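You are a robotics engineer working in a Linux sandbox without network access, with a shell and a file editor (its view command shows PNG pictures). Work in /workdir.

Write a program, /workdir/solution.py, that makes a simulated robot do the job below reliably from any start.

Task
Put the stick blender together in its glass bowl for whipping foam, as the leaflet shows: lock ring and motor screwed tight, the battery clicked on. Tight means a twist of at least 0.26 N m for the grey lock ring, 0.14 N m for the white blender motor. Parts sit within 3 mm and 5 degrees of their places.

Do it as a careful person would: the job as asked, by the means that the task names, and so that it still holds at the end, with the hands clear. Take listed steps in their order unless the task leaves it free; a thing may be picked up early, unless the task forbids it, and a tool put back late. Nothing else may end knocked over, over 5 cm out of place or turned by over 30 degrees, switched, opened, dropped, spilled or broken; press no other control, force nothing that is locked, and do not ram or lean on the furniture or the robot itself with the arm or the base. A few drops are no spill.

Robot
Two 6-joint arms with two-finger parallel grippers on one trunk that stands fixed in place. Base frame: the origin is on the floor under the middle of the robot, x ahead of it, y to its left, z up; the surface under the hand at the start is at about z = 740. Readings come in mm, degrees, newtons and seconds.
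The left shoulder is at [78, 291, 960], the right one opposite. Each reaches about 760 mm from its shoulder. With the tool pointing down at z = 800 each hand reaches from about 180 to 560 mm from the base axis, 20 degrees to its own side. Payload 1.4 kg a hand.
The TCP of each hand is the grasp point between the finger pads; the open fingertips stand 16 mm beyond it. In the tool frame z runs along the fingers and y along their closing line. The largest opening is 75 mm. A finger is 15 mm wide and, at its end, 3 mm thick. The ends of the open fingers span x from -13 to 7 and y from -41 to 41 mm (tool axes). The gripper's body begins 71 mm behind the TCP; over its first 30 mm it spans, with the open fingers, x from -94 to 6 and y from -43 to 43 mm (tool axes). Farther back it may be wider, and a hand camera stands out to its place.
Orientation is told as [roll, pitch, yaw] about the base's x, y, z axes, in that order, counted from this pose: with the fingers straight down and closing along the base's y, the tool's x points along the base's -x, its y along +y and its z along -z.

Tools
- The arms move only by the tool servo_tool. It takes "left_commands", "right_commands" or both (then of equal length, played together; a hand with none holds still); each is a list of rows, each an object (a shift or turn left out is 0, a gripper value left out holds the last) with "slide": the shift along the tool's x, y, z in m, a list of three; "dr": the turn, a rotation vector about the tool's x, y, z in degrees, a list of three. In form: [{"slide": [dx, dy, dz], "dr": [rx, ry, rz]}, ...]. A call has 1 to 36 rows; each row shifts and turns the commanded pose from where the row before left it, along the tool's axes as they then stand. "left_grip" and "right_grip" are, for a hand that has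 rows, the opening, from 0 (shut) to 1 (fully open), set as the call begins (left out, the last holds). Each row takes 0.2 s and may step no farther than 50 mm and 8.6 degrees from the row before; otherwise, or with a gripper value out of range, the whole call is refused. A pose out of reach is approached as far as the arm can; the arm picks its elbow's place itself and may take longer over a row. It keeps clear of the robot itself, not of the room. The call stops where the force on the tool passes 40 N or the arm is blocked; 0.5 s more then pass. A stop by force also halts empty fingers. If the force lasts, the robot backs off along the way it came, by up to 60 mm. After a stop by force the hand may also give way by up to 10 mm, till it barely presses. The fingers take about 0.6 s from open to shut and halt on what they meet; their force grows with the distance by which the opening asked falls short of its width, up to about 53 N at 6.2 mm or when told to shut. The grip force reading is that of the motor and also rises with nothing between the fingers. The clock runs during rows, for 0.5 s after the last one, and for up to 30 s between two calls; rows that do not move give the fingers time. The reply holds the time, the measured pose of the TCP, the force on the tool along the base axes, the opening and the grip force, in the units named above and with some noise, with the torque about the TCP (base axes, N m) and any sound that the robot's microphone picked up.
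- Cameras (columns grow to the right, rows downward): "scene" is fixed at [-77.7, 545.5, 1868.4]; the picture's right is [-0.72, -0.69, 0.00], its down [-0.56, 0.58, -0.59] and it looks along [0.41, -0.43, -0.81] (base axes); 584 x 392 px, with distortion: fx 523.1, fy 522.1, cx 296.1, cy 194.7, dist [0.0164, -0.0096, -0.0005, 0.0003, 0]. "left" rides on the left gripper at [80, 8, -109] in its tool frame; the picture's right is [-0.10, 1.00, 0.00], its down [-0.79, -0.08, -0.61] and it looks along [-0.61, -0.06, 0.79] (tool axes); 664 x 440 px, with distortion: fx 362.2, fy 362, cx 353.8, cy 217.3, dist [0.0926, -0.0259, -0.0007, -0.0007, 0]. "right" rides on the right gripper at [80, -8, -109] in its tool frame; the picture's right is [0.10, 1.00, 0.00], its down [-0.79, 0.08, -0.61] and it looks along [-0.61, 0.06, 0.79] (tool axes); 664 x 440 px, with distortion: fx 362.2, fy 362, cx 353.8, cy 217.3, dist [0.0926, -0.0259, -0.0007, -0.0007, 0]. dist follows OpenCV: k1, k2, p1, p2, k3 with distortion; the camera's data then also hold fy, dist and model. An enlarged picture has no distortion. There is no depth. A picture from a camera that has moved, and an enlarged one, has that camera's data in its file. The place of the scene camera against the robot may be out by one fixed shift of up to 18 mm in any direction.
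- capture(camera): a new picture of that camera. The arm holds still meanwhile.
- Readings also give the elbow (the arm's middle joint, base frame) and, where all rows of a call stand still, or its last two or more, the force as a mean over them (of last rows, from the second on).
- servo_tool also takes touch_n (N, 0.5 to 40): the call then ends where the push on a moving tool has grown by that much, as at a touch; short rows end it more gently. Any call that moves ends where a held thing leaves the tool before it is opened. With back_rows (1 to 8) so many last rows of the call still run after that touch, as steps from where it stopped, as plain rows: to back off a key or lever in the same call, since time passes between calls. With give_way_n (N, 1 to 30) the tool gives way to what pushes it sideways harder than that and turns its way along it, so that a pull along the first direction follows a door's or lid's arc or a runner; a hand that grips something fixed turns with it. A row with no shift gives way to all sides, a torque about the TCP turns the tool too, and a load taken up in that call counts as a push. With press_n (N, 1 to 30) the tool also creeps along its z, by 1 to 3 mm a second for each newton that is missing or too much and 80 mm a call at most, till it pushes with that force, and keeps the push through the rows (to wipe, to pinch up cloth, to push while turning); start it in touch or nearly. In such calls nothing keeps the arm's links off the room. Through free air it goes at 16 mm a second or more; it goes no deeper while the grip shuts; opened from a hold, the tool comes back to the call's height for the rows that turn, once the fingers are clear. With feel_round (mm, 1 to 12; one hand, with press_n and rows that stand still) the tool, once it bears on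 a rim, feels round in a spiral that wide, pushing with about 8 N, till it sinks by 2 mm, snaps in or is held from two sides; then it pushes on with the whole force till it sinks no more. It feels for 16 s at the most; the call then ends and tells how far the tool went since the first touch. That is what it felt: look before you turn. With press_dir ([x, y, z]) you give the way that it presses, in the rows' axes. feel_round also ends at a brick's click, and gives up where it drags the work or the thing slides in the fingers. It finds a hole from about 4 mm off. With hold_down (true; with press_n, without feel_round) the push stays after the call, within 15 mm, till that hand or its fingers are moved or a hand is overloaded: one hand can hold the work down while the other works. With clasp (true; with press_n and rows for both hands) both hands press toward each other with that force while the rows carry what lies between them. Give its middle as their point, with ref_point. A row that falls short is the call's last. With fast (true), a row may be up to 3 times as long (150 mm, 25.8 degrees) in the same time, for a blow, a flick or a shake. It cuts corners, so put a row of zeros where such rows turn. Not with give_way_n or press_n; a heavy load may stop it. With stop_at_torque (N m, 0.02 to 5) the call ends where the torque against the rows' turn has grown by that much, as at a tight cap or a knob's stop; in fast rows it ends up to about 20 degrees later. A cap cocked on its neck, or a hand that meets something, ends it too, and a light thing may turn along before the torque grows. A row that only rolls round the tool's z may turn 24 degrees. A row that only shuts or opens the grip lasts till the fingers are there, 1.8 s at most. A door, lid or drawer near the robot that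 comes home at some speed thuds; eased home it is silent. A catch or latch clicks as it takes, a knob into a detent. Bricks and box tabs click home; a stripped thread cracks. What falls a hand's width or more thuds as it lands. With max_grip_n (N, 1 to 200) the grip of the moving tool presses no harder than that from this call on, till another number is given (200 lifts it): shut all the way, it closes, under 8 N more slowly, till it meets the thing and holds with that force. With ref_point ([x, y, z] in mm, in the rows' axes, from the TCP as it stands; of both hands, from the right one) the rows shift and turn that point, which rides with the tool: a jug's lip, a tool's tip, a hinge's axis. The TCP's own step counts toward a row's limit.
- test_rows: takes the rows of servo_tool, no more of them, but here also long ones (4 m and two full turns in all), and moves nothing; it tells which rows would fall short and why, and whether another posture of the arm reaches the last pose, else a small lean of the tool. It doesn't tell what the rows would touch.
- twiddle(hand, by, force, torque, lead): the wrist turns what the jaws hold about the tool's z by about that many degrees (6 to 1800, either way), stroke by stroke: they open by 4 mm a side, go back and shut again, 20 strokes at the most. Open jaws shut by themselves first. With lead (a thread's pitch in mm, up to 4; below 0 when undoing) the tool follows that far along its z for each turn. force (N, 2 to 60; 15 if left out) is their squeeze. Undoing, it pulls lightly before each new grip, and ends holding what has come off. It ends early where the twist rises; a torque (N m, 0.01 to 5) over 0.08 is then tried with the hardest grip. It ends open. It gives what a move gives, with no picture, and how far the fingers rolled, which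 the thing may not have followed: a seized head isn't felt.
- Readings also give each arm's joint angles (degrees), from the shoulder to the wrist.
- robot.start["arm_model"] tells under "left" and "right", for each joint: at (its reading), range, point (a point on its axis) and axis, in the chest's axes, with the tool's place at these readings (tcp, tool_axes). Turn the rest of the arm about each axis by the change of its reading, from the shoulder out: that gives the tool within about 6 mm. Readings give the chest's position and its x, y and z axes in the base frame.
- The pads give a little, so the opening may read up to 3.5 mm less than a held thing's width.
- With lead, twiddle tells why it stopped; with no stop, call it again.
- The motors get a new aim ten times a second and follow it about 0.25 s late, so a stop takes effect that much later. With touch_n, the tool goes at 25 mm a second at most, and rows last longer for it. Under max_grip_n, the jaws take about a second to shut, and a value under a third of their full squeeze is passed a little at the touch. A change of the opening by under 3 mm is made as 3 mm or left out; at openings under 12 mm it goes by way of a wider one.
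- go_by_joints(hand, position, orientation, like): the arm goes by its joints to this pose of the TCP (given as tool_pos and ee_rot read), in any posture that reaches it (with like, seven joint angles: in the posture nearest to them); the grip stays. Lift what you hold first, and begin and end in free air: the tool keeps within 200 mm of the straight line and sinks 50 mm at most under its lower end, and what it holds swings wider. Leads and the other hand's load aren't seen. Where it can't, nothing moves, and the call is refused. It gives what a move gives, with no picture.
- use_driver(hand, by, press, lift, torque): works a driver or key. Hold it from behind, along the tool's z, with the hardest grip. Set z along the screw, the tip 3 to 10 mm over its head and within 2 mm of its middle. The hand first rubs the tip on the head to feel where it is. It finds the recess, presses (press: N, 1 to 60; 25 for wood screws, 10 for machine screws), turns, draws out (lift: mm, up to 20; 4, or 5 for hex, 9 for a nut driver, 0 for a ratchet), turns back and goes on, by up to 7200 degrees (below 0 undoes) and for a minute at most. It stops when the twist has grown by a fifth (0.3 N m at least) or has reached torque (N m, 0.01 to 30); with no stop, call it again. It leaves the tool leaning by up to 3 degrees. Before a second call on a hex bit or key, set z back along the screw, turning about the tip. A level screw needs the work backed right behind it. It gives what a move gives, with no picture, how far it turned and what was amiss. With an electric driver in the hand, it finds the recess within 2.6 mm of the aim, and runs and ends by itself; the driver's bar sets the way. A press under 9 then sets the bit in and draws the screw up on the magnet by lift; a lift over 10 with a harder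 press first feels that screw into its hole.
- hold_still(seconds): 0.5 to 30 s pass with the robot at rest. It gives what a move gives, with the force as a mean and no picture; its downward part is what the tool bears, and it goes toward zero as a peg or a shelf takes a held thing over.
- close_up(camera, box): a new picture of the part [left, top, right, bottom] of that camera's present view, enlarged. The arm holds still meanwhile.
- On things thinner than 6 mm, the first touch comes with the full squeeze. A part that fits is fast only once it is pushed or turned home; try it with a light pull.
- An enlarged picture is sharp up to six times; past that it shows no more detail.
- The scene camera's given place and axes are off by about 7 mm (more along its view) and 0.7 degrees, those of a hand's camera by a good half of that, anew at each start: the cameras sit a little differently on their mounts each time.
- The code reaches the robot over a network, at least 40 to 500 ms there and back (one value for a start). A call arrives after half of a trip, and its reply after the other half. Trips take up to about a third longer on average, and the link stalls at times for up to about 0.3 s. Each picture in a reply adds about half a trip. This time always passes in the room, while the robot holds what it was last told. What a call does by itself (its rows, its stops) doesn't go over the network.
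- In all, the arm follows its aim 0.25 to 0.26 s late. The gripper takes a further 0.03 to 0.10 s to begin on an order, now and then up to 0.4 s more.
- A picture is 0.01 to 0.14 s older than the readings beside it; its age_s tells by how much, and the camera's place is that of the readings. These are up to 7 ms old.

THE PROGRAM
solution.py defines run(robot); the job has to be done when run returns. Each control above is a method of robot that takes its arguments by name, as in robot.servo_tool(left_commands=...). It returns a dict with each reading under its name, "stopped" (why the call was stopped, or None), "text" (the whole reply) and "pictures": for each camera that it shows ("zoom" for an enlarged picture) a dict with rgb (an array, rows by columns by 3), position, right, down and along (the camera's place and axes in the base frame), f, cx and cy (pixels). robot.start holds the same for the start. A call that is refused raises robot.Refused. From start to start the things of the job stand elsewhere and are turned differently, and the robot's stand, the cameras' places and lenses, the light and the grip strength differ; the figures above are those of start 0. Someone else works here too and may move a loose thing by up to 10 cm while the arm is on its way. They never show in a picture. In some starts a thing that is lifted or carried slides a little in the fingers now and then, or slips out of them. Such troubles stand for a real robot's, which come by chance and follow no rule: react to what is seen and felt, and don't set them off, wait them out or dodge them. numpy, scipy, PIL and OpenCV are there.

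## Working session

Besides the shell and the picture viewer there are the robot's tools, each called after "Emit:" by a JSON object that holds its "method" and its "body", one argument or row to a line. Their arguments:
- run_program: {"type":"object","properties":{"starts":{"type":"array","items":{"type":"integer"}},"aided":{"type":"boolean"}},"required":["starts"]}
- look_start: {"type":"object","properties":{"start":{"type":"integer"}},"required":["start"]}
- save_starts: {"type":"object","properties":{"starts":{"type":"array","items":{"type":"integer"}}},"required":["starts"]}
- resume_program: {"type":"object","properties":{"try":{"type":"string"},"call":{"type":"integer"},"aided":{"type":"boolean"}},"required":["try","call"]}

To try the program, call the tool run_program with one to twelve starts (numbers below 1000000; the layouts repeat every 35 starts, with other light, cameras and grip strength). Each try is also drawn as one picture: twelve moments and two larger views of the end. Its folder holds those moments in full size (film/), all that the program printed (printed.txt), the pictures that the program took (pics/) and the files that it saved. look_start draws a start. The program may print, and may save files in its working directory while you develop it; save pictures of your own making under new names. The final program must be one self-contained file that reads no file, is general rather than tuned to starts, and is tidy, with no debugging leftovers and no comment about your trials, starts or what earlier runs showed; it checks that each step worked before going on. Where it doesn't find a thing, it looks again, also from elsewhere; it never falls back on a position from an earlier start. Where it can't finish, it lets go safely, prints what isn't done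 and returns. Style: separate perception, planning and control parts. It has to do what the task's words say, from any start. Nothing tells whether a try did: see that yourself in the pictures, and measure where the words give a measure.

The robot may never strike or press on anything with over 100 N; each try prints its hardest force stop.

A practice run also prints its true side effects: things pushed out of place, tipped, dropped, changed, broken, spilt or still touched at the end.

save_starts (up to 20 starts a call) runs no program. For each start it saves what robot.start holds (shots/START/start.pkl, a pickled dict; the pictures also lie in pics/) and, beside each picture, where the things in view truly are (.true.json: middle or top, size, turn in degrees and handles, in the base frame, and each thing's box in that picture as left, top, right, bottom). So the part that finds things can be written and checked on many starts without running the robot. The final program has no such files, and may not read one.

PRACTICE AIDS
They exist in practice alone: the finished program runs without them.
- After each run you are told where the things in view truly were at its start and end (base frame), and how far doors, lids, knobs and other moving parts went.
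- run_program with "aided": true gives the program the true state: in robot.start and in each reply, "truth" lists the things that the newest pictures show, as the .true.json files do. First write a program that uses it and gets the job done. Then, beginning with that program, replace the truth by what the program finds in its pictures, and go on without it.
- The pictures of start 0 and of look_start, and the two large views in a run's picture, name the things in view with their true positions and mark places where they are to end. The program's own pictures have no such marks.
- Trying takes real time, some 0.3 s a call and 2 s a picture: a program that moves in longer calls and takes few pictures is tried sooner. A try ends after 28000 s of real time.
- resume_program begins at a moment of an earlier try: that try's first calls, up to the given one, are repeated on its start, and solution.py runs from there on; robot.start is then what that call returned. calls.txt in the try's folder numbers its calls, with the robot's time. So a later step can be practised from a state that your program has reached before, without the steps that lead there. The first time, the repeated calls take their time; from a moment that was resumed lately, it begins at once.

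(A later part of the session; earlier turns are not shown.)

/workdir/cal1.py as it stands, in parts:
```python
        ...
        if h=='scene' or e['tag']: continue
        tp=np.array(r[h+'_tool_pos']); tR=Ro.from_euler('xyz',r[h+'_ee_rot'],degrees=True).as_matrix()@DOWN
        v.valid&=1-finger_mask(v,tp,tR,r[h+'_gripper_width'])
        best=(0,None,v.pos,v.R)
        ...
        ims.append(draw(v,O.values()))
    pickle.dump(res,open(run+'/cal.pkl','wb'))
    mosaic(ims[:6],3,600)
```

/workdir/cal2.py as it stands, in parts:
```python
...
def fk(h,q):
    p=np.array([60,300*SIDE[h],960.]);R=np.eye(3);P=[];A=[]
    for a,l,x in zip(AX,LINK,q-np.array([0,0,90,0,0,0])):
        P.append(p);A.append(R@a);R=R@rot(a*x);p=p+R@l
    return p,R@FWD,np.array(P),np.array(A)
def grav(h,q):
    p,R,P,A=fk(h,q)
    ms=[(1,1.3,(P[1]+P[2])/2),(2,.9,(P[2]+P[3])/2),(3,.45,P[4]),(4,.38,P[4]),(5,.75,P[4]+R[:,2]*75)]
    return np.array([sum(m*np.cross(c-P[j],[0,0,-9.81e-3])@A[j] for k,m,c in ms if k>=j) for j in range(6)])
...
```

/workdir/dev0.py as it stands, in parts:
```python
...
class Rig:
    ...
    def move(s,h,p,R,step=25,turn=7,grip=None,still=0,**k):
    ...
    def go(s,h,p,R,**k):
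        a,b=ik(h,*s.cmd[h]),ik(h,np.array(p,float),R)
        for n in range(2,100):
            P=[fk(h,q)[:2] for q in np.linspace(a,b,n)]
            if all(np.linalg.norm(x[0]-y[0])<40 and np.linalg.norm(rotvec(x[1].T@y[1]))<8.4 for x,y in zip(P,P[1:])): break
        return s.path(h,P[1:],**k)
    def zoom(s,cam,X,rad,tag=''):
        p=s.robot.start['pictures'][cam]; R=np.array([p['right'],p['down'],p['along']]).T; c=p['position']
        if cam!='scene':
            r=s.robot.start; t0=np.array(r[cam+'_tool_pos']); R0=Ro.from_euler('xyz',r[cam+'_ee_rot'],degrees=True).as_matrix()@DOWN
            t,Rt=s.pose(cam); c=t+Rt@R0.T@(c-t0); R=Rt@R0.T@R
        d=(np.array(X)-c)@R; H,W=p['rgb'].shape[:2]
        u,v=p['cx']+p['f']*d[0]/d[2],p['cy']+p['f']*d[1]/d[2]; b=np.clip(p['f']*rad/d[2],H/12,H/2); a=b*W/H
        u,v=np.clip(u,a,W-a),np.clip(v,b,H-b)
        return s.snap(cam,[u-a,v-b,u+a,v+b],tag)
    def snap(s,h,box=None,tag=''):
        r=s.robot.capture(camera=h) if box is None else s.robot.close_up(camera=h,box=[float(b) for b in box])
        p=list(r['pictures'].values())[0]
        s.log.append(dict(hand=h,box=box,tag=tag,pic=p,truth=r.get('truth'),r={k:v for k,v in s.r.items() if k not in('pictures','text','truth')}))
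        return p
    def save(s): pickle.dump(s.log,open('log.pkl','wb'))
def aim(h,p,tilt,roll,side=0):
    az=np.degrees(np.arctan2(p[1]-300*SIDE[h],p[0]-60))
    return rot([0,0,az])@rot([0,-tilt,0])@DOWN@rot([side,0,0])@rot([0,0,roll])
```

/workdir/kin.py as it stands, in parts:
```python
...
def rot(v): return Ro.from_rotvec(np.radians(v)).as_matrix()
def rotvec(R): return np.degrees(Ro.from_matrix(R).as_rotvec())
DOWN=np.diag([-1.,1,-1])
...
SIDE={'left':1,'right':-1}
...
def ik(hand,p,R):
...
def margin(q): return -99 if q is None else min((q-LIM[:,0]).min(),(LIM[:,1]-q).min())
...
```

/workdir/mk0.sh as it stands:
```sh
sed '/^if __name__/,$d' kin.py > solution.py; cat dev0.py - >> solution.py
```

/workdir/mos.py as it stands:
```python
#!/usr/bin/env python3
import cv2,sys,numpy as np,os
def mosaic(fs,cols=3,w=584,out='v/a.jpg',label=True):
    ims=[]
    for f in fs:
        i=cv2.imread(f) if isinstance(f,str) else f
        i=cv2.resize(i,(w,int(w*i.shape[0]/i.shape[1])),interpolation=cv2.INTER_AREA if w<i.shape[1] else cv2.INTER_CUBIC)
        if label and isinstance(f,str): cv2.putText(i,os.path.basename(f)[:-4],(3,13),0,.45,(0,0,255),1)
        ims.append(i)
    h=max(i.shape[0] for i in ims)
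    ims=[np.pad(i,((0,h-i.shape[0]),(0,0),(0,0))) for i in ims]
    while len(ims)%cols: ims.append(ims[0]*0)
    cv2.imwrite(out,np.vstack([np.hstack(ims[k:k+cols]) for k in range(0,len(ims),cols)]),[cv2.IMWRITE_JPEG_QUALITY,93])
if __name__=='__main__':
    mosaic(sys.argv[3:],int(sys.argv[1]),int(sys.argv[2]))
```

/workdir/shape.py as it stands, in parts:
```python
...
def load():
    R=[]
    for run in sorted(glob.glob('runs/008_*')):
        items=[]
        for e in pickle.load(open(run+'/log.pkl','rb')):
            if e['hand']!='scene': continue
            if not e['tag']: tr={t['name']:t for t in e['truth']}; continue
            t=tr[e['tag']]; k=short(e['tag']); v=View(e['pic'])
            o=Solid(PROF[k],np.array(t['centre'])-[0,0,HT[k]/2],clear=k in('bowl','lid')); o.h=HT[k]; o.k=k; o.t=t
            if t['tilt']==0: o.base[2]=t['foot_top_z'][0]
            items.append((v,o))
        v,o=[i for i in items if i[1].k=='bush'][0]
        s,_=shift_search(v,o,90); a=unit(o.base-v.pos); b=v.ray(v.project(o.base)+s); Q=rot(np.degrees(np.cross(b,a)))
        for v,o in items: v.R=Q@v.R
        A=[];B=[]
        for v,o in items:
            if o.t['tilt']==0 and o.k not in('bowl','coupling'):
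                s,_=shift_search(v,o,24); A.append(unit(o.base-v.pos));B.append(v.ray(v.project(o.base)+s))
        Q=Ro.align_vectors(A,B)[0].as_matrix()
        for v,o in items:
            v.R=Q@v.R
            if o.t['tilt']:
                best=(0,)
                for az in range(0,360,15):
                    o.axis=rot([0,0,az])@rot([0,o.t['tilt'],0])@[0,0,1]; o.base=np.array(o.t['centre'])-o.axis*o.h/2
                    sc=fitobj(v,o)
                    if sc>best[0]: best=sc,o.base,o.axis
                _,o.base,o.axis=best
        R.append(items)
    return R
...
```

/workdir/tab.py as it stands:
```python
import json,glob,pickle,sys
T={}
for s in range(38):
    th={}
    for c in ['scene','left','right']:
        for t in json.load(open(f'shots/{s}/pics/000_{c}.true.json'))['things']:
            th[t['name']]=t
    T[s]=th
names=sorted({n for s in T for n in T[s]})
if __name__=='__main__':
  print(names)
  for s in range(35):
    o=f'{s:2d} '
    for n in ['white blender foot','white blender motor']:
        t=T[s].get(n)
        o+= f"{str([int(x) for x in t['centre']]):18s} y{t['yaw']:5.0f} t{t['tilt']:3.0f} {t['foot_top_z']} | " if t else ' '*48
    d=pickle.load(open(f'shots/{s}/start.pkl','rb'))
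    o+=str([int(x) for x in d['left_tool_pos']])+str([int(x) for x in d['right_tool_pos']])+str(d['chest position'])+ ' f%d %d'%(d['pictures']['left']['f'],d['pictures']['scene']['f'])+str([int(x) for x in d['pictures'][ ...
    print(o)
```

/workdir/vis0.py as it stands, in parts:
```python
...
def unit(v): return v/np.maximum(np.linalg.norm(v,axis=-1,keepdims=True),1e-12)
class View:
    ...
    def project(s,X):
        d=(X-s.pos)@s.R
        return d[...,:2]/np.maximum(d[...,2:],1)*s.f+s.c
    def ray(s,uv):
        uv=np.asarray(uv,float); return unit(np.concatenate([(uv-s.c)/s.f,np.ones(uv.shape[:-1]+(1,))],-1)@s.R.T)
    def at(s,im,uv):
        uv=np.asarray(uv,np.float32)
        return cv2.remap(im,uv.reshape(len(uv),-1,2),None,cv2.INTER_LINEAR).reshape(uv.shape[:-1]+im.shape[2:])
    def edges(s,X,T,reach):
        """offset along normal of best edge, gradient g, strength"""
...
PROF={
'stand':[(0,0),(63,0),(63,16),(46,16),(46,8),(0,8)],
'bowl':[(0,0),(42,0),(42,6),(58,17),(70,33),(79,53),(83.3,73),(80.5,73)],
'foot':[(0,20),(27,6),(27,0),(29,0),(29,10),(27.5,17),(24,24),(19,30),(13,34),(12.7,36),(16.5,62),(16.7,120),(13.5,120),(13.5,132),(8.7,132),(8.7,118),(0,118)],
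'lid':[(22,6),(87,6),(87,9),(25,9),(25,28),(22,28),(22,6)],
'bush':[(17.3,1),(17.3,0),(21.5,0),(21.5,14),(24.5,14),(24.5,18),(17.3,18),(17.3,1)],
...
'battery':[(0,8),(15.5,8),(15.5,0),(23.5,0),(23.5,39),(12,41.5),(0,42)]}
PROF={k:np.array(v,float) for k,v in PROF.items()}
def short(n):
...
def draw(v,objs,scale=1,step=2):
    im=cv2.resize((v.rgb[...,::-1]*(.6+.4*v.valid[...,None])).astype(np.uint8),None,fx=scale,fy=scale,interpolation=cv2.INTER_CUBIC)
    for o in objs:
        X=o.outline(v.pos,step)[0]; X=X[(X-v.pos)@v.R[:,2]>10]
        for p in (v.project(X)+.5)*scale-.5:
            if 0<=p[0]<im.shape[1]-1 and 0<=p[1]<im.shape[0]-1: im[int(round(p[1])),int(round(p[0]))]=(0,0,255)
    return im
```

View /workdir/v/a.jpg

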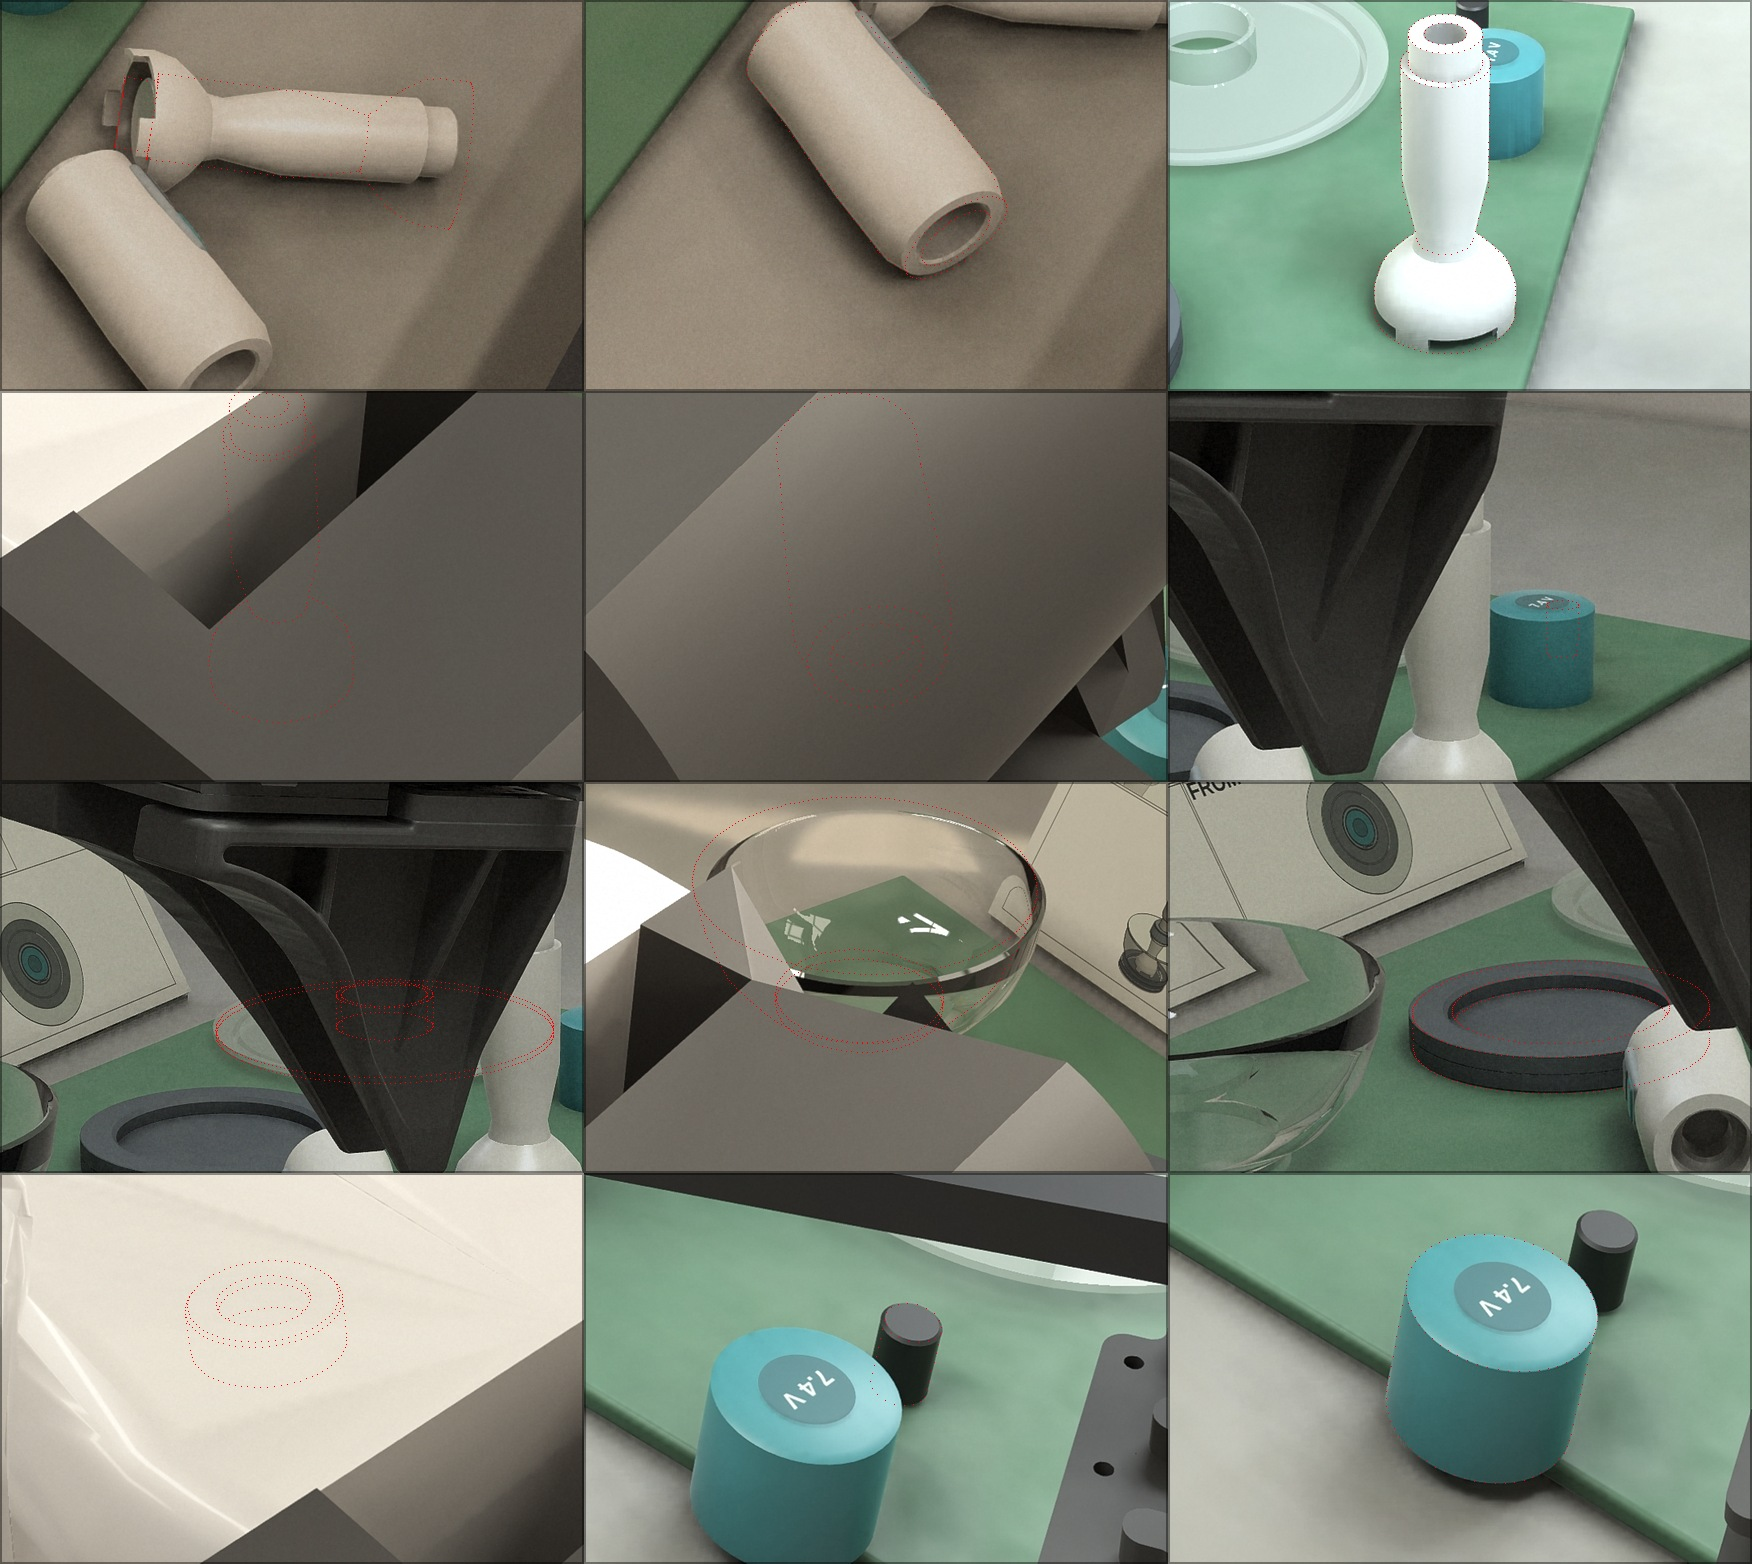

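```bash
cd /workdir && python3 - <<'E'
import re
s=open('vis0.py').read()
a=s.index("PROF={\n"); b=s.index("PROF={k:")
s=s[:a]+"""PROF={
'stand':[(0,0),(62.8,0),(62.8,15.6),(46,15.6),(46,8.3),(0,8.3)],
'bowl':[(0,0),(42,0),(42,6),(58.4,16.7),(71,32.5),(79,53),(83.4,72.4),(80.5,72.4)],
'foot':[(0,20),(27,6),(27,0),(29,0),(29,10),(27.5,17),(23.6,23.7),(18.5,29.2),(12.5,33),(12.3,38),(17,62),(17,118.5),(14,118.5),(14,131.5),(8.3,131.5),(8.3,118),(0,118)],
'lid':[(22,7),(22,6.5),(86.8,6.5),(86.8,9.5),(24.9,9.5),(24.9,27.5),(22,27.5),(22,7)],
'bush':[(17.4,1),(17.4,0),(21.3,0),(21.3,14),(24.5,14),(24.5,18),(17.4,18),(17.4,1)],
'ring':[(17.7,17.5),(17.7,16.5),(25.6,16.5),(25.6,0),(29.6,0),(29.6,18.3),(28.4,19.8),(17.7,19.8),(17.7,17.5)],
'coupling':[(0,0),(7,0),(8,1),(8,23),(7,24),(0,24)],
'motor':[(0,12),(14.5,12),(14.5,0),(21,0),(24.3,14),(24,55),(23.2,85),(23.5,100),(15,100),(15,107.5),(0,107.5)],
'battery':[(0,8),(15.5,8),(15.5,0),(23.5,0),(23.5,40.3),(12,41.9),(0,42.1)]}
"""+s[b:]
open('vis0.py','w').write(s)
E
(python3 cal1.py runs/007_start3 runs/006_start18 & python3 cal1.py runs/007_start4 runs/006_start4; wait)
cat > cal3.py <<'E'
import pickle,sys
from vis0 import *
from cal2 import grav
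np.set_printoptions(precision=1,suppress=True,linewidth=220,sign=' ')
def skew(v): return np.array([[0,-v[2],v[1]],[v[2],0,-v[0]],[-v[1],v[0],0]])
def data(runs,h):
    D=[r for run in runs for r in pickle.load(open(run+'/cal.pkl','rb')) if r['h']==h and r['sc']>.41 and r['sd'][:3].max()<1.2]
    for r in D:
        q=np.delete(r['q'],2); s=SIDE[h]; q=r['qq']=np.array([-s*q[0],q[1],q[2],q[3],s*(q[4]-90),-s*q[5]]); tau=grav(h,q)
        p,R,P,A=fk(h,q); far=r['pos']+r['R'][:,2]*280
        tw=lambda a,o: np.r_[np.cross(a,far-o)*np.pi/180,a*4]
        tr=lambda a: np.r_[a,0,0,0]
        r['y']=np.r_[r['dp']+(rot(r['dr'])-np.eye(3))@(far-r['tp']),r['dr']*4]
        Jq=np.array([tw(a,o) for a,o in zip(A,P)]); Az=rot([0,0,q[0]])
        r['B']={'off':(Jq,3),'cam':(np.array([tr(a) for a in R.T]),4),'camr':(np.array([tw(a,r['pos']) for a in R.T]),.4),
          'sag':(Jq[1:5]*tau[1:5,None],.5),'gain':(Jq*((q-[0,20,90,50,0,0])/100)[:,None],2),
          'baser':(np.array([tw(a,P[0]) for a in np.eye(3)[:2]]),2),'baset':(np.array([tr(a) for a in np.eye(3)]),5),
          'sin':(np.r_[Jq*np.sin(np.radians(q))[:,None],Jq*np.cos(np.radians(q))[:,None]],1.5),
          'twist':(np.array([tw(a,P[j]) for j in(1,2,3) for a in (Az@rot([0,[0,0,q[1],q[1]+q[2]-90][j],0])).T[[0,2]]]+[tw(np.cross(A[3],A[4]),P[4]),tw(np.cross(A[4],A[5]),P[5])]),1.5),
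          'len':(np.array([tr(unit(P[j+1]-P[j])) for j in range(4)]+[tr(A[1])]),4),
          'toolr':(np.array([tw(a,p) for a in R.T]),3),
          'worldr':(np.array([tw(a,p) for a in np.eye(3)]),3)}
    return D
def fit(D,keys):
    J=np.vstack([np.vstack([r['B'][k][0] for k in keys]).T for r in D]); y=np.concatenate([r['y'] for r in D])
    sg=np.concatenate([[D[0]['B'][k][1]]*len(D[0]['B'][k][0]) for k in keys]); w=np.ones(len(y))
    for it in range(10):
        H=J.T@(J*w[:,None])+np.diag(1/sg**2.); x=np.linalg.solve(H,J.T@(w*y)); e=(y-J@x).reshape(-1,6); w=np.repeat(1/(1+(e**2).mean(1)/4),6)
    return x,e
sets=[(['runs/007_start4','runs/006_start4'],h) for h in SIDE]+[(['runs/007_start3'],h) for h in SIDE]+[(['runs/006_start18'],h) for h in SIDE]
DD=[data(*s) for s in sets]; print([len(D) for D in DD])
base=['off','cam','camr']
for ex in [[],['sag'],['gain'],['baser'],['baset'],['sin'],['twist'],['len'],['toolr'],['worldr'],['baser','baset'],['gain','sag'],['baser','baset','sag'],['baser','baset','gain'],['baser','baset','twist','len'],['baser','baset','twist','len','sag','gain']]:
    print(f'{str(ex):55s}',[float(np.median(np.sqrt((fit(D,base+ex)[1]**2).mean(1))).round(2)) for D in DD])
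for D in DD: print(fit(D,base+['baser','baset','sag','gain'])[0])
E
python3 cal3.py
```

```text
[39, 37, 18, 25, 15, 17]
[]                                                      [2.54, 0.9, 1.37, 1.64, 2.01, 0.98]
['sag']                                                 [2.03, 0.86, 1.13, 1.34, 1.89, 1.01]
['gain']                                                [1.65, 0.88, 1.09, 1.33, 1.61, 1.17]
['baser']                                               [2.54, 0.82, 0.96, 1.33, 1.56, 0.99]
['baset']                                               [1.03, 0.83, 0.92, 0.97, 1.13, 0.98]
['sin']                                                 [1.67, 0.85, 1.08, 1.31, 1.51, 0.97]
['twist']                                               [2.33, 0.91, 1.19, 1.36, 1.29, 0.93]
['len']                                                 [1.68, 0.87, 0.96, 0.92, 1.24, 1.02]
['toolr']                                               [2.54, 0.9, 1.36, 1.64, 1.98, 0.99]
['worldr']                                              [2.47, 0.87, 1.11, 0.99, 1.78, 1.03]
['baser', 'baset']                                      [0.74, 0.72, 0.73, 0.71, 0.8, 0.97]
['gain', 'sag']                                         [1.63, 0.87, 1.01, 1.29, 1.32, 1.0]
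['baser', 'baset', 'sag']                               [0.7, 0.69, 0.7, 0.74, 0.61, 0.97]
['baser', 'baset', 'gain']                              [0.71, 0.65, 0.65, 0.7, 0.64, 0.86]
['baser', 'baset', 'twist', 'len']                      [0.71, 0.67, 0.65, 0.59, 0.57, 0.95]
['baser', 'baset', 'twist', 'len', 'sag', 'gain']       [0.64, 0.63, 0.58, 0.54, 0.49, 0.92]
[-0.3  1.4 -0.4  4.   1.   1.4 -0.4 -0.7 -3.5 -0.4  0.1 -0.   0.1 -0.8 15.6 -0.7 -2.  -0.1  0.1  0.4  0.3 -0.1  0.5 -0.3 -0.4 -0.5 -0.1]
[-0.   0.4  0.7  0.5  0.  -1.5  3.2  1.4 -0.2  0.1 -0.  -0.1  0.2 -1.2  3.3  1.5 -1.9  0.  -0.   0.4  0.2 -0.2 -0.4 -0.1  0.1 -0.9 -0.1]
[ 0.5 -0.1  0.3 -1.8 -1.2  0.7 -3.9  7.3 -2.6 -0.3  0.2 -0.2  0.2 -1.  -6.8 -0.8 -1.9  0.   0.   0.2  0.   0.3  0.6  0.1 -0.3 -1.  -0.1]
[-0.3  0.3 -0.5 -1.8 -0.  -0.2 -1.7 -1.   0.3 -0.1 -0.1  0.1  0.  -1.3 -8.8  1.8 -1.2  0.1  0.1 -0.1  0.2  0.2 -0.6 -0.2 -0.6 -0.7 -0.1]
[-0.4  0.2 -0.1  2.1  0.1 -0.5  5.   1.7  2.1 -0.  -0.4 -0.1  0.1 -1.4  9.   2.  -1.5  0.2  0.   0.5  0.1 -0.4 -0.7  0.6  0.4 -0.4 -0.3]
[-0.6  1.3 -0.8  1.8  1.2 -0.7  5.7  0.7 -4.8  0.5 -0.2 -0.  -0.  -0.3  0.9 -1.5 -2.7 -0.1 -0.1  0.8 -0.  -0.5  1.8  0.2  0.3 -0.6  0. ]
```

```bash
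cd /workdir
cat > errm.py <<'E'
def error_basis(h,q):
    p,R,P,A=fk(h,q); k=np.pi/180
    hp,_,HP,HA=fk(h,np.array([0,15,90,75,0,0.]))
    J=np.c_[np.cross(A,p-P)*k,A]
    arms=[(1,1.3,(P[1]+P[2])/2),(2,.9,(P[2]+P[3])/2),(4,.83,P[4]),(5,.75,P[4]+R[:,2]*75)]
    tau=np.array([sum(m*np.cross(c-P[j],[0,0,-9.81e-3])@A[j] for i,m,c in arms if i>=j) for j in range(1,5)])
    B=np.vstack([J-np.c_[np.cross(HA,hp-HP)*k,HA*0],J[1:5]*tau[:,None],np.eye(6),np.c_[np.cross(np.eye(3)[:2],p-hp)*k,np.eye(3)[:2]]])
    return B.T
ESD=np.array([.7,.9,.9,2.5,1.1,1.4, .1,.1,.4,.4, 4,4,4,.5,1,.5, .5,1])
E
cat > cal4.py <<'E'
import pickle,sys
from vis0 import *
exec(open('errm.py').read())
np.set_printoptions(precision=2,suppress=True,linewidth=220,sign=' ')
def fitrun(runs,h):
    D=[r for run in runs for r in pickle.load(open(run+'/cal.pkl','rb')) if r['h']==h and r['sc']>.41 and r['sd'][:3].max()<1.2]
    Js=[];ys=[];k=np.pi/180
    for r in D:
        q=ik(h,r['tp'],r['tR']); B=error_basis(h,q); R=r['tR']
        B=np.c_[B,np.r_[R,R*0],np.r_[np.cross(R.T,r['tp']-r['pos']).T*k,R]]
        far=r['pos']+r['R'][:,2]*280-r['tp']; M=np.eye(6); M[:3,3:]=np.cross(np.eye(3),far).T*k; M[3:]*=4
        Js.append(M@B); ys.append(M@np.r_[r['dp'],r['dr']])
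    J=np.vstack(Js);y=np.concatenate(ys);w=np.ones(len(y)); sg=np.r_[ESD,4,4,4,.3,.3,.3]
    for it in range(10):
        x=np.linalg.solve(J.T@(J*w[:,None])+np.diag(1/sg**2.),J.T@(w*y)); e=(y-J@x).reshape(-1,6); w=np.repeat(1/(1+(e**2).mean(1)/4),6)
    print(x,np.median(abs(e),0)*1.5); return x
out={}
for s,runs in ((4,['runs/007_start4','runs/006_start4']),(3,['runs/007_start3']),(18,['runs/006_start18']),(21,['runs/006_start21'])):
    for h in SIDE: out[s,h]=fitrun(runs,h)
pickle.dump(out,open('v/err.pkl','wb'))
E
python3 cal4.py
cat >> dev0.py <<'E'
exec(open('/workdir/errm.py').read())
ERR=pickle.load(open('/workdir/v/err.pkl','rb'))
def unit(v): return v/np.linalg.norm(v)
def toread(s,h,p,R):
    p=np.array(p,float); a,b=p,R
    for i in range(3):
        e=error_basis(h,ik(h,a,b))@ERR[s,h][:18]; a,b=p-e[:3],rot(-e[3:])@R
    if margin(ik(h,a,b))<0: print('margin',ik(h,a,b))
    return a,b
def axes(z,y):
    z=unit(np.array(z,float)); x=unit(np.cross(y,z)); return np.c_[x,np.cross(z,x),z]
def truth(g,*names):
    g.snap('scene'); T={t['name']:t for t in g.log[-1]['truth']}; o=[[t for k,t in T.items() if k.endswith(n)][0] for n in names]
    for t in o: print('  ',t['name'],t['centre'],t['yaw'],t['tilt'])
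    return np.array(o[0]['centre'])
def rep(g,h,m=''):
    r=g.r; print(m,r[h+'_tool_pos'],'F',r.get(h+'_mean force',r[h+'_ft_force']),r[h+'_moment'],'w',r[h+'_gripper_width'],r[h+'_gripper_force'],[l for l in r['text'].split('\n') if not l.startswith(('left_','right_','chest','time','left joints','right joints'))])
Z=np.array([0,0,1.])
E
sh mk0.sh <<'E'
def run(robot):
    g=Rig(robot); h='left'; S=3
    p=np.array([250,-480,980.]); g.go('right',p,aim('right',p,0,0))
    c=truth(g,'stand','bowl'); u=unit((np.array([60,300,0])-c)*[1,1,0])
    R=axes(-Z,u); p=c+u*54.5; p[2]=757.5+16
    g.go(h,*toread(S,h,p+Z*120,R),grip=36)
    g.move(h,*toread(S,h,p+Z*15,R),still=3); g.snap(h)
    g.move(h,*toread(S,h,p-Z*2,R),step=5,still=3); rep(g,h)
    g.move(h,*g.cmd[h],grip=0,still=4); rep(g,h)
    g.move(h,*toread(S,h,p+Z*30,R),step=8,still=2); rep(g,h); truth(g,'stand')
    p=p+[-190,60,0]
    g.move(h,*toread(S,h,p+Z*30,R),step=15); g.move(h,*toread(S,h,p-Z*10,R),step=5,still=2); rep(g,h)
    g.move(h,*g.cmd[h],grip=36,still=4); g.move(h,*toread(S,h,p+Z*130,R))
    s=truth(g,'stand'); c=truth(g,'bowl'); u=unit((np.array([60,300,0])-c)*[1,1,0])
    R=axes(-Z-.25*u,u); p=c+u*79.5; p[2]=820.5-10
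    g.go(h,*toread(S,h,p-R[:,2]*60,R),grip=30); g.snap(h)
    g.move(h,*toread(S,h,p,R),step=10,still=3); rep(g,h)
    g.move(h,*g.cmd[h],grip=0,still=4); rep(g,h); g.zoom('scene',p,90)
    g.move(h,*toread(S,h,p+Z*45,R),step=8,still=3); rep(g,h); b=truth(g,'bowl'); g.zoom('scene',b,90)
    p=p+(s-b)*[1,1,0]
    g.move(h,*toread(S,h,p+Z*45,R),step=15,still=3); rep(g,h); b=truth(g,'bowl')
    p=p+(s-b)*[1,1,0]
    g.move(h,*toread(S,h,p+Z*25,R),step=15,still=3); g.snap(h); g.zoom('scene',b,90)
    g.move(h,*toread(S,h,p-Z*2,R),step=4,still=3); rep(g,h); truth(g,'bowl')
    g.move(h,*g.cmd[h],grip=25,still=4); g.move(h,*toread(S,h,p-R[:,2]*80,R)); b=truth(g,'bowl','stand'); g.zoom('scene',b,90)
    g.save()
E
```

```text
[-0.38  0.52 -0.08  4.03  0.95  1.33  0.01  0.01  0.52  0.56 -0.21  1.25  1.16  0.01  0.04  0.14  0.19 -0.68 -0.59 -0.73 -3.84 -0.42  0.09  0.03] [ 0.83  0.95  0.97  0.78  0.8   0.67]
[-0.05  0.25  0.11  0.78  0.05 -1.56  0.03  0.03  0.19  0.58 -0.06  0.16  0.07 -0.12  0.22 -0.09  0.1  -1.12  3.22  1.36 -0.96  0.09 -0.01 -0.09] [ 0.76  1.26  0.59  0.78  0.48  0.9 ]
[ 0.25 -0.03  0.07 -1.93 -1.07  0.79  0.03  0.02  0.19  0.31 -0.28 -1.12 -0.78 -0.05  0.31  0.32  0.27 -0.85 -3.7   7.21 -4.02 -0.29  0.14 -0.06] [ 0.7   0.5   0.99  0.49  1.    0.48]
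[-0.29  0.5  -0.3  -1.79  0.1  -0.07  0.02  0.04  0.17  0.42  0.1   1.01 -0.2  -0.12 -0.43  0.1  -0.1  -0.61 -1.62 -1.19 -0.89 -0.06 -0.1   0.04] [ 0.8   1.5   0.71  0.71  0.45  0.68]
[-0.29  0.5   0.55  1.88 -0.03 -0.74  0.04  0.02  0.43  0.3   0.08 -0.49  1.12  0.07 -0.19  0.05  0.13 -0.99  5.09  1.79  1.63  0.07 -0.32 -0.06] [ 0.94  0.39  0.68  0.99  1.09  0.71]
[-0.54 -0.16 -0.71  2.03  1.01 -0.48  0.06 -0.07  0.65  0.12 -3.28 -1.64  1.72  0.02 -0.38  0.15 -0.04  0.16  5.69  0.48 -5.49  0.42 -0.19 -0.03] [ 1.21  0.71  1.37  0.97  1.12  0.77]
[ 0.46  1.1  -0.12  0.33 -1.41  1.76 -0.    0.01  0.44  0.19  0.79  1.44  0.87 -0.16 -0.34  0.04  0.36 -0.23  5.25 -0.11  2.34 -0.52 -0.33  0.11] [ 1.27  0.96  0.71  1.18  0.95  0.68]
[ 0.23 -0.31 -0.38  4.03  0.25  2.15 -0.02  0.07  0.25 -0.01 -0.14  1.25 -1.68 -0.05 -0.2  -0.14 -0.46 -0.06  6.95 -0.15 -5.83 -0.08 -0.31  0.09] [ 1.01  0.6   0.91  1.48  1.31  0.65]
```

Emit:
{"method": "run_program", "body": {
  "starts": [3],
  "aided": true
}}

```text
start 3: the program ran to its end; ended at 44 s after 34 calls; force stops 0; side effects: none; picture: runs/009_start3/film.png
truly, at the start (base frame, mm): bowl stand middle [500.0, 48.0, 756.0], turned 2.0 degrees; small glass bowl middle [575.0, 215.0, 784.0], turned -90.0 degrees; white blender foot middle [285.0, -49.0, 806.0], turned 140.0 degrees; clear splash lid middle [575.0, -175.0, 762.0], turned -90.0 degrees; teal shaft bush middle [452.0, 192.0, 757.0], turned -90.0 degrees; black drive coupling middle [433.0, -300.0, 748.0], turned -180.0 degrees; grey lock ring middle [399.0, 311.0, 756.0], turned -91.0 degrees; white blender motor middle [440.0, -75.0, 802.0], turned -90.0 degrees; teal battery pack middle [378.0, -195.0, 768.0], turned 121.0 degrees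; green parts board middle [530.0, 20.0, 744.0], turned -90.0 degrees
truly, at the end (base frame, mm): bowl stand middle [299.0, 116.0, 748.0], turned 0.0 degrees; small glass bowl middle [301.0, 121.0, 790.0], turned -84.0 degrees; white blender foot middle [285.0, -49.0, 806.0], turned 140.0 degrees; clear splash lid middle [575.0, -175.0, 762.0], turned -90.0 degrees; teal shaft bush middle [452.0, 192.0, 757.0], turned -90.0 degrees; black drive coupling middle [433.0, -300.0, 748.0], turned -180.0 degrees; grey lock ring middle [399.0, 311.0, 756.0], turned -91.0 degrees; white blender motor middle [440.0, -75.0, 802.0], turned -90.0 degrees; teal battery pack middle [378.0, -195.0, 768.0], turned 121.0 degrees; green parts board middle [530.0, 20.0, 744.0], turned -90.0 degrees
   bowl stand [500.0, 48.0, 756.0] 2.0 0
   small glass bowl [575.0, 215.0, 784.0] -90.0 0
 [451.5, 76.5, 774.9] F [-0.25, 0.49, 0.97] [-0.02, 0.04, -0.01] w 36.0 0.1 []
 [452.8, 76.4, 775.1] F [-2.02, 1.19, 1.96] [-0.11, -0.11, -0.02] w 15.7 51.9 []
 [446.7, 83.1, 796.6] F [-0.04, -0.41, -7.57] [0.13, 0.26, -0.03] w 15.5 52.3 []
   bowl stand [491.0, 55.0, 770.0] 1.0 6
 [254.0, 146.0, 766.5] F [-2.5, 3.2, 3.81] [-0.13, -0.14, 0.06] w 15.7 52.5 []
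   bowl stand [299.0, 116.0, 748.0] 0.0 0
   small glass bowl [575.0, 215.0, 784.0] -90.0 0
 [495.6, 229.7, 809.3] F [-1.12, -0.11, 0.91] [-0.01, 0.03, 0.01] w 29.8 0.1 []
 [499.1, 227.6, 810.3] F [0.28, -0.12, 2.98] [0.28, -0.15, 0.0] w 5.0 51.9 []
 [487.4, 229.7, 845.4] F [0.01, 0.29, -5.18] [0.01, 0.28, 0.0] w 5.0 51.7 []
   small glass bowl [563.0, 224.0, 812.0] -83.0 4
margin [ -41.5  -12.4  146.1   36.2    7.9 -121.7]
 [241.4, 134.1, 852.8] F [1.7, -0.3, -3.2] [0.0, 0.31, -0.03] w 5.0 51.7 ['left hand out of reach, approached as far as the arm can: row 19 (row 19: joint 6 at its end (1 is at the shoulder); short by 15.0 mm and 0.0 degrees)']
   small glass bowl [315.0, 121.0, 821.0] -85.0 4
margin [ -45.9  -11.1  150.4   31.1    8.8 -126. ]
margin [ -46.    -5.4  153.9   22.     8.8 -126.2]
 [231.6, 139.7, 821.6] F [-8.24, 3.23, 11.73] [0.04, -0.84, 0.26] w 5.4 51.8 []
   small glass bowl [306.0, 126.0, 793.0] -86.0 1
margin [ -49.5  -22.1  144.2   48.9    9.5 -129.6]
   small glass bowl [301.0, 121.0, 790.0] -84.0 7
   bowl stand [299.0, 116.0, 748.0] 0.0 0
```

```bash
cd /workdir
cat > fing.py <<'E'
import pickle,glob
from vis0 import *
from mos import mosaic
np.set_printoptions(precision=2,suppress=True,linewidth=200)
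V=np.array([(5,3,14),(6,6.5,-8),(8,23,-46),(-8,0,14),(-35,.5,-16),(-5,0,16),(3,0,16),(4,1,15.7),(4,2.2,15.7)],float); V0=V.copy()
SEG=[(0,1,22),(1,2,30),(3,4,30),(5,6,5),(7,8,4)]
Wt=np.vstack([np.linspace(np.eye(len(V))[a],np.eye(len(V))[b],n+2)[1:-1] for a,b,n in SEG]); Dt=np.vstack([[np.eye(len(V))[b]-np.eye(len(V))[a]]*n for a,b,n in SEG])
class F:
    def __init__(s,w): s.w=w
    def outline(s,C=0,st=0):
        sg=np.repeat([[1,1,1],[1,-1,1]],len(Wt),0)
        return np.tile(Wt@V+[0,s.w/2,0],(2,1))*sg,unit(np.tile(Dt@V,(2,1))*sg),sg
cams={}
for run in sorted(glob.glob('runs/008_*'))+['runs/007_start4']:
    for e in pickle.load(open(run+'/log.pkl','rb')):
        if e['tag']!='f' or e['box'] is None: continue
        h=e['hand'];r=e['r'];v=View(e['pic']); tp=np.array(r[h+'_tool_pos']); tR=Ro.from_euler('xyz',r[h+'_ee_rot'],degrees=True).as_matrix()@DOWN
        v.pos=v.pos0=(v.pos-tp)@tR; v.R=v.R0=tR.T@v.R; cams.setdefault((int(run.split('start')[1]),h),[]).append((v,F(r[h+'_gripper_width'])))
for h in SIDE: print(h,np.mean([v.pos0 for k in cams if k[1]==h for v,f in cams[k]],0),np.std([v.pos0 for k in cams if k[1]==h for v,f in cams[k]],0),np.mean([rotvec(v.R0) for k in cams if k[1]==h for v,f in cams[k]],0),np.std([rotvec(v.R0) for k in cams if k[1]==h for v,f in cams[k]],0))
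ERR=pickle.load(open('v/err.pkl','rb'))
k=np.arange(-10,10.1,1.); S=np.stack(np.meshgrid(k,k,k),-1).reshape(-1,3)
for key,L in cams.items():
    sc=0
    for v,f in L:
        G=cv2.GaussianBlur(np.linalg.norm(np.c_[v.gx,v.gy],axis=-1),(0,0),3); sc=sc+v.at(G,v.project(f.outline()[0][:,None]-S)).mean(0)
    for v,f in L: v.pos=v.pos0+S[sc.argmax()]
n=V.size+6*len(cams)
for reach in(14,12,10,8,6,5,4,3,3,2,2,2):
    H=np.zeros((n,n)); b=np.zeros(n)
    def add(idx,J,e,W): H[np.ix_(idx,idx)]+=J.T@(J*W[:,None]); b[idx]+=J.T@(W*e)
    offs=[]
    for i,(key,L) in enumerate(cams.items()):
        ci=np.r_[0:6]+V.size+6*i
        for v,f in L:
            X,T,sg=f.outline(); off,g,w=v.edges(X,T,reach); offs.append(off[w>.5])
            add(np.r_[0:V.size,ci],np.c_[(np.tile(Wt,(2,1))[:,:,None]*(g*sg)[:,None]).reshape(len(X),-1),-g,-np.cross(X-v.pos,g)*np.pi/180],off,w/(1+(off/(reach/2))**2)**2/reach)
        m=ERR[key][18:21] if key in ERR else 0
        add(ci,np.eye(6),np.r_[v.pos0+m-v.pos,rotvec(v.R0@v.R.T)],np.array(([1,1,.1] if key in ERR else [.06]*3)+[10]*3))
    W=np.ones(V.shape)*.2; W[5:7,2]=100; W[[3,5,6],1]=30; W[[0,2,3,4],2]=100; W[5:7,0]=100; W[7:,1]=100
    add(np.r_[0:V.size],np.eye(V.size),(V0-V).ravel(),W.ravel())
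    d=np.linalg.solve(H,b); V+=d[:V.size].reshape(-1,3)
    for i,L in enumerate(cams.values()):
        x=d[V.size+6*i:][:6]
        for v,f in L: v.pos=v.pos+x[:3]; v.R=rot(x[3:])@v.R
print(V,np.median(abs(np.concatenate(offs))))
for key,L in cams.items(): v=L[0][0]; print(key,v.pos-v.pos0,rotvec(v.R@v.R0.T),ERR[key][18:] if key in ERR else '',[f.w for _,f in L])
mosaic([draw(v,[f]) for v,f in cams[3,'left']],3,580)
# leaflet, beam, table edge from start 4 scene picture
v=View(pickle.load(open('shots/4/start.pkl','rb'))['pictures']['scene'])
def hit(v,uv,z): d=v.ray(uv); return v.pos+d*(z-v.pos[2])/d[2]
print('leaflet foot',hit(v,[183,94],740),hit(v,[344,87],740),'beam',hit(v,[78,303],893),hit(v,[465,290],893))
E
python3 fing.py
```

```text
left [  80.17    7.96 -109.9 ] [0.33 0.24 0.12] [-28.44 -31.38  91.77] [0.08 0.09 0.05]
right [  79.89   -7.85 -109.57] [0.42 0.76 0.25] [-30.59 -27.74  81.1 ] [0.05 0.07 0.07]
[[  5.88   3.13  14.  ]
 [  6.08   7.56 -11.6 ]
 [  6.29  21.78 -46.  ]
 [ -7.09  -0.21  14.  ]
 [-33.32   0.88 -16.  ]
 [ -5.     0.05  16.  ]
 [  3.     0.05  16.  ]
 [  5.83   1.    15.78]
 [  6.07   2.2   15.91]] 0.3068796819686809
(14, 'left') [-3.82 -1.52  6.89] [ 0.14 -0.07  0.02]  [75.1, 45.1, 15.1]
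(14, 'right') [ 4.07 -0.21 -2.44] [-0.06  0.11  0.11]  [75.1, 45.1, 15.1]
(2, 'left') [-5.16  0.37  5.66] [ 0.17 -0.29  0.1 ]  [75.0, 45.0, 15.0]
(2, 'right') [-1.42  1.11  2.98] [-0.16 -0.33  0.26]  [75.0, 45.0, 15.0]
(21, 'left') [ 4.53 -0.97  3.51] [-0.63 -0.27 -0.11] [ 5.25 -0.11  2.34 -0.52 -0.33  0.11] [74.9, 45.1, 15.0]
(21, 'right') [ 6.18 -1.16 -3.96] [-0.37  0.21  0.42] [ 6.95 -0.15 -5.83 -0.08 -0.31  0.09] [74.9, 45.1, 15.0]
(24, 'left') [-0.02 -6.06 -5.11] [ 0.01 -0.11  0.14]  [75.1, 45.1, 15.1]
(24, 'right') [-2.53  2.73  2.35] [-0.07  0.13  0.13]  [75.1, 45.1, 15.1]
(28, 'left') [-4.31 -3.04  4.58] [ 0.17 -0.1   0.24]  [74.9, 45.1, 14.9]
(28, 'right') [-3.19  4.2   2.78] [-0.12  0.28 -0.41]  [74.9, 45.1, 14.9]
(3, 'left') [-3.54  6.91 -1.78] [-0.31  0.32 -0.06] [-3.7   7.21 -4.02 -0.29  0.14 -0.06] [75.0, 45.0, 15.0]
(3, 'right') [-1.3  -1.23  1.54] [-0.06 -0.08 -0.36] [-1.62 -1.19 -0.89 -0.06 -0.1   0.04] [75.0, 45.0, 15.0]
(32, 'left') [-0.45 -0.72  0.41] [-0.22  0.09 -0.67]  [74.9, 44.9, 14.9]
(32, 'right') [ 2.27  4.77 -1.6 ] [0.31 0.04 0.12]  [74.9, 44.9, 14.9]
(4, 'left') [-0.46 -0.75 -3.71] [-0.51  0.04  0.05] [-0.59 -0.73 -3.84 -0.42  0.09  0.03] [75.1, 44.9, 15.1]
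(4, 'right') [3.82 2.11 0.16] [0.2  0.08 0.01] [ 3.22  1.36 -0.96  0.09 -0.01 -0.09] [75.1, 44.9, 15.1]
leaflet foot [674.76 231.81 740.  ] [ 681.94 -206.83  740.  ] beam [142.22 407.42 893.  ] [ 144.87 -424.11  893.  ]
```

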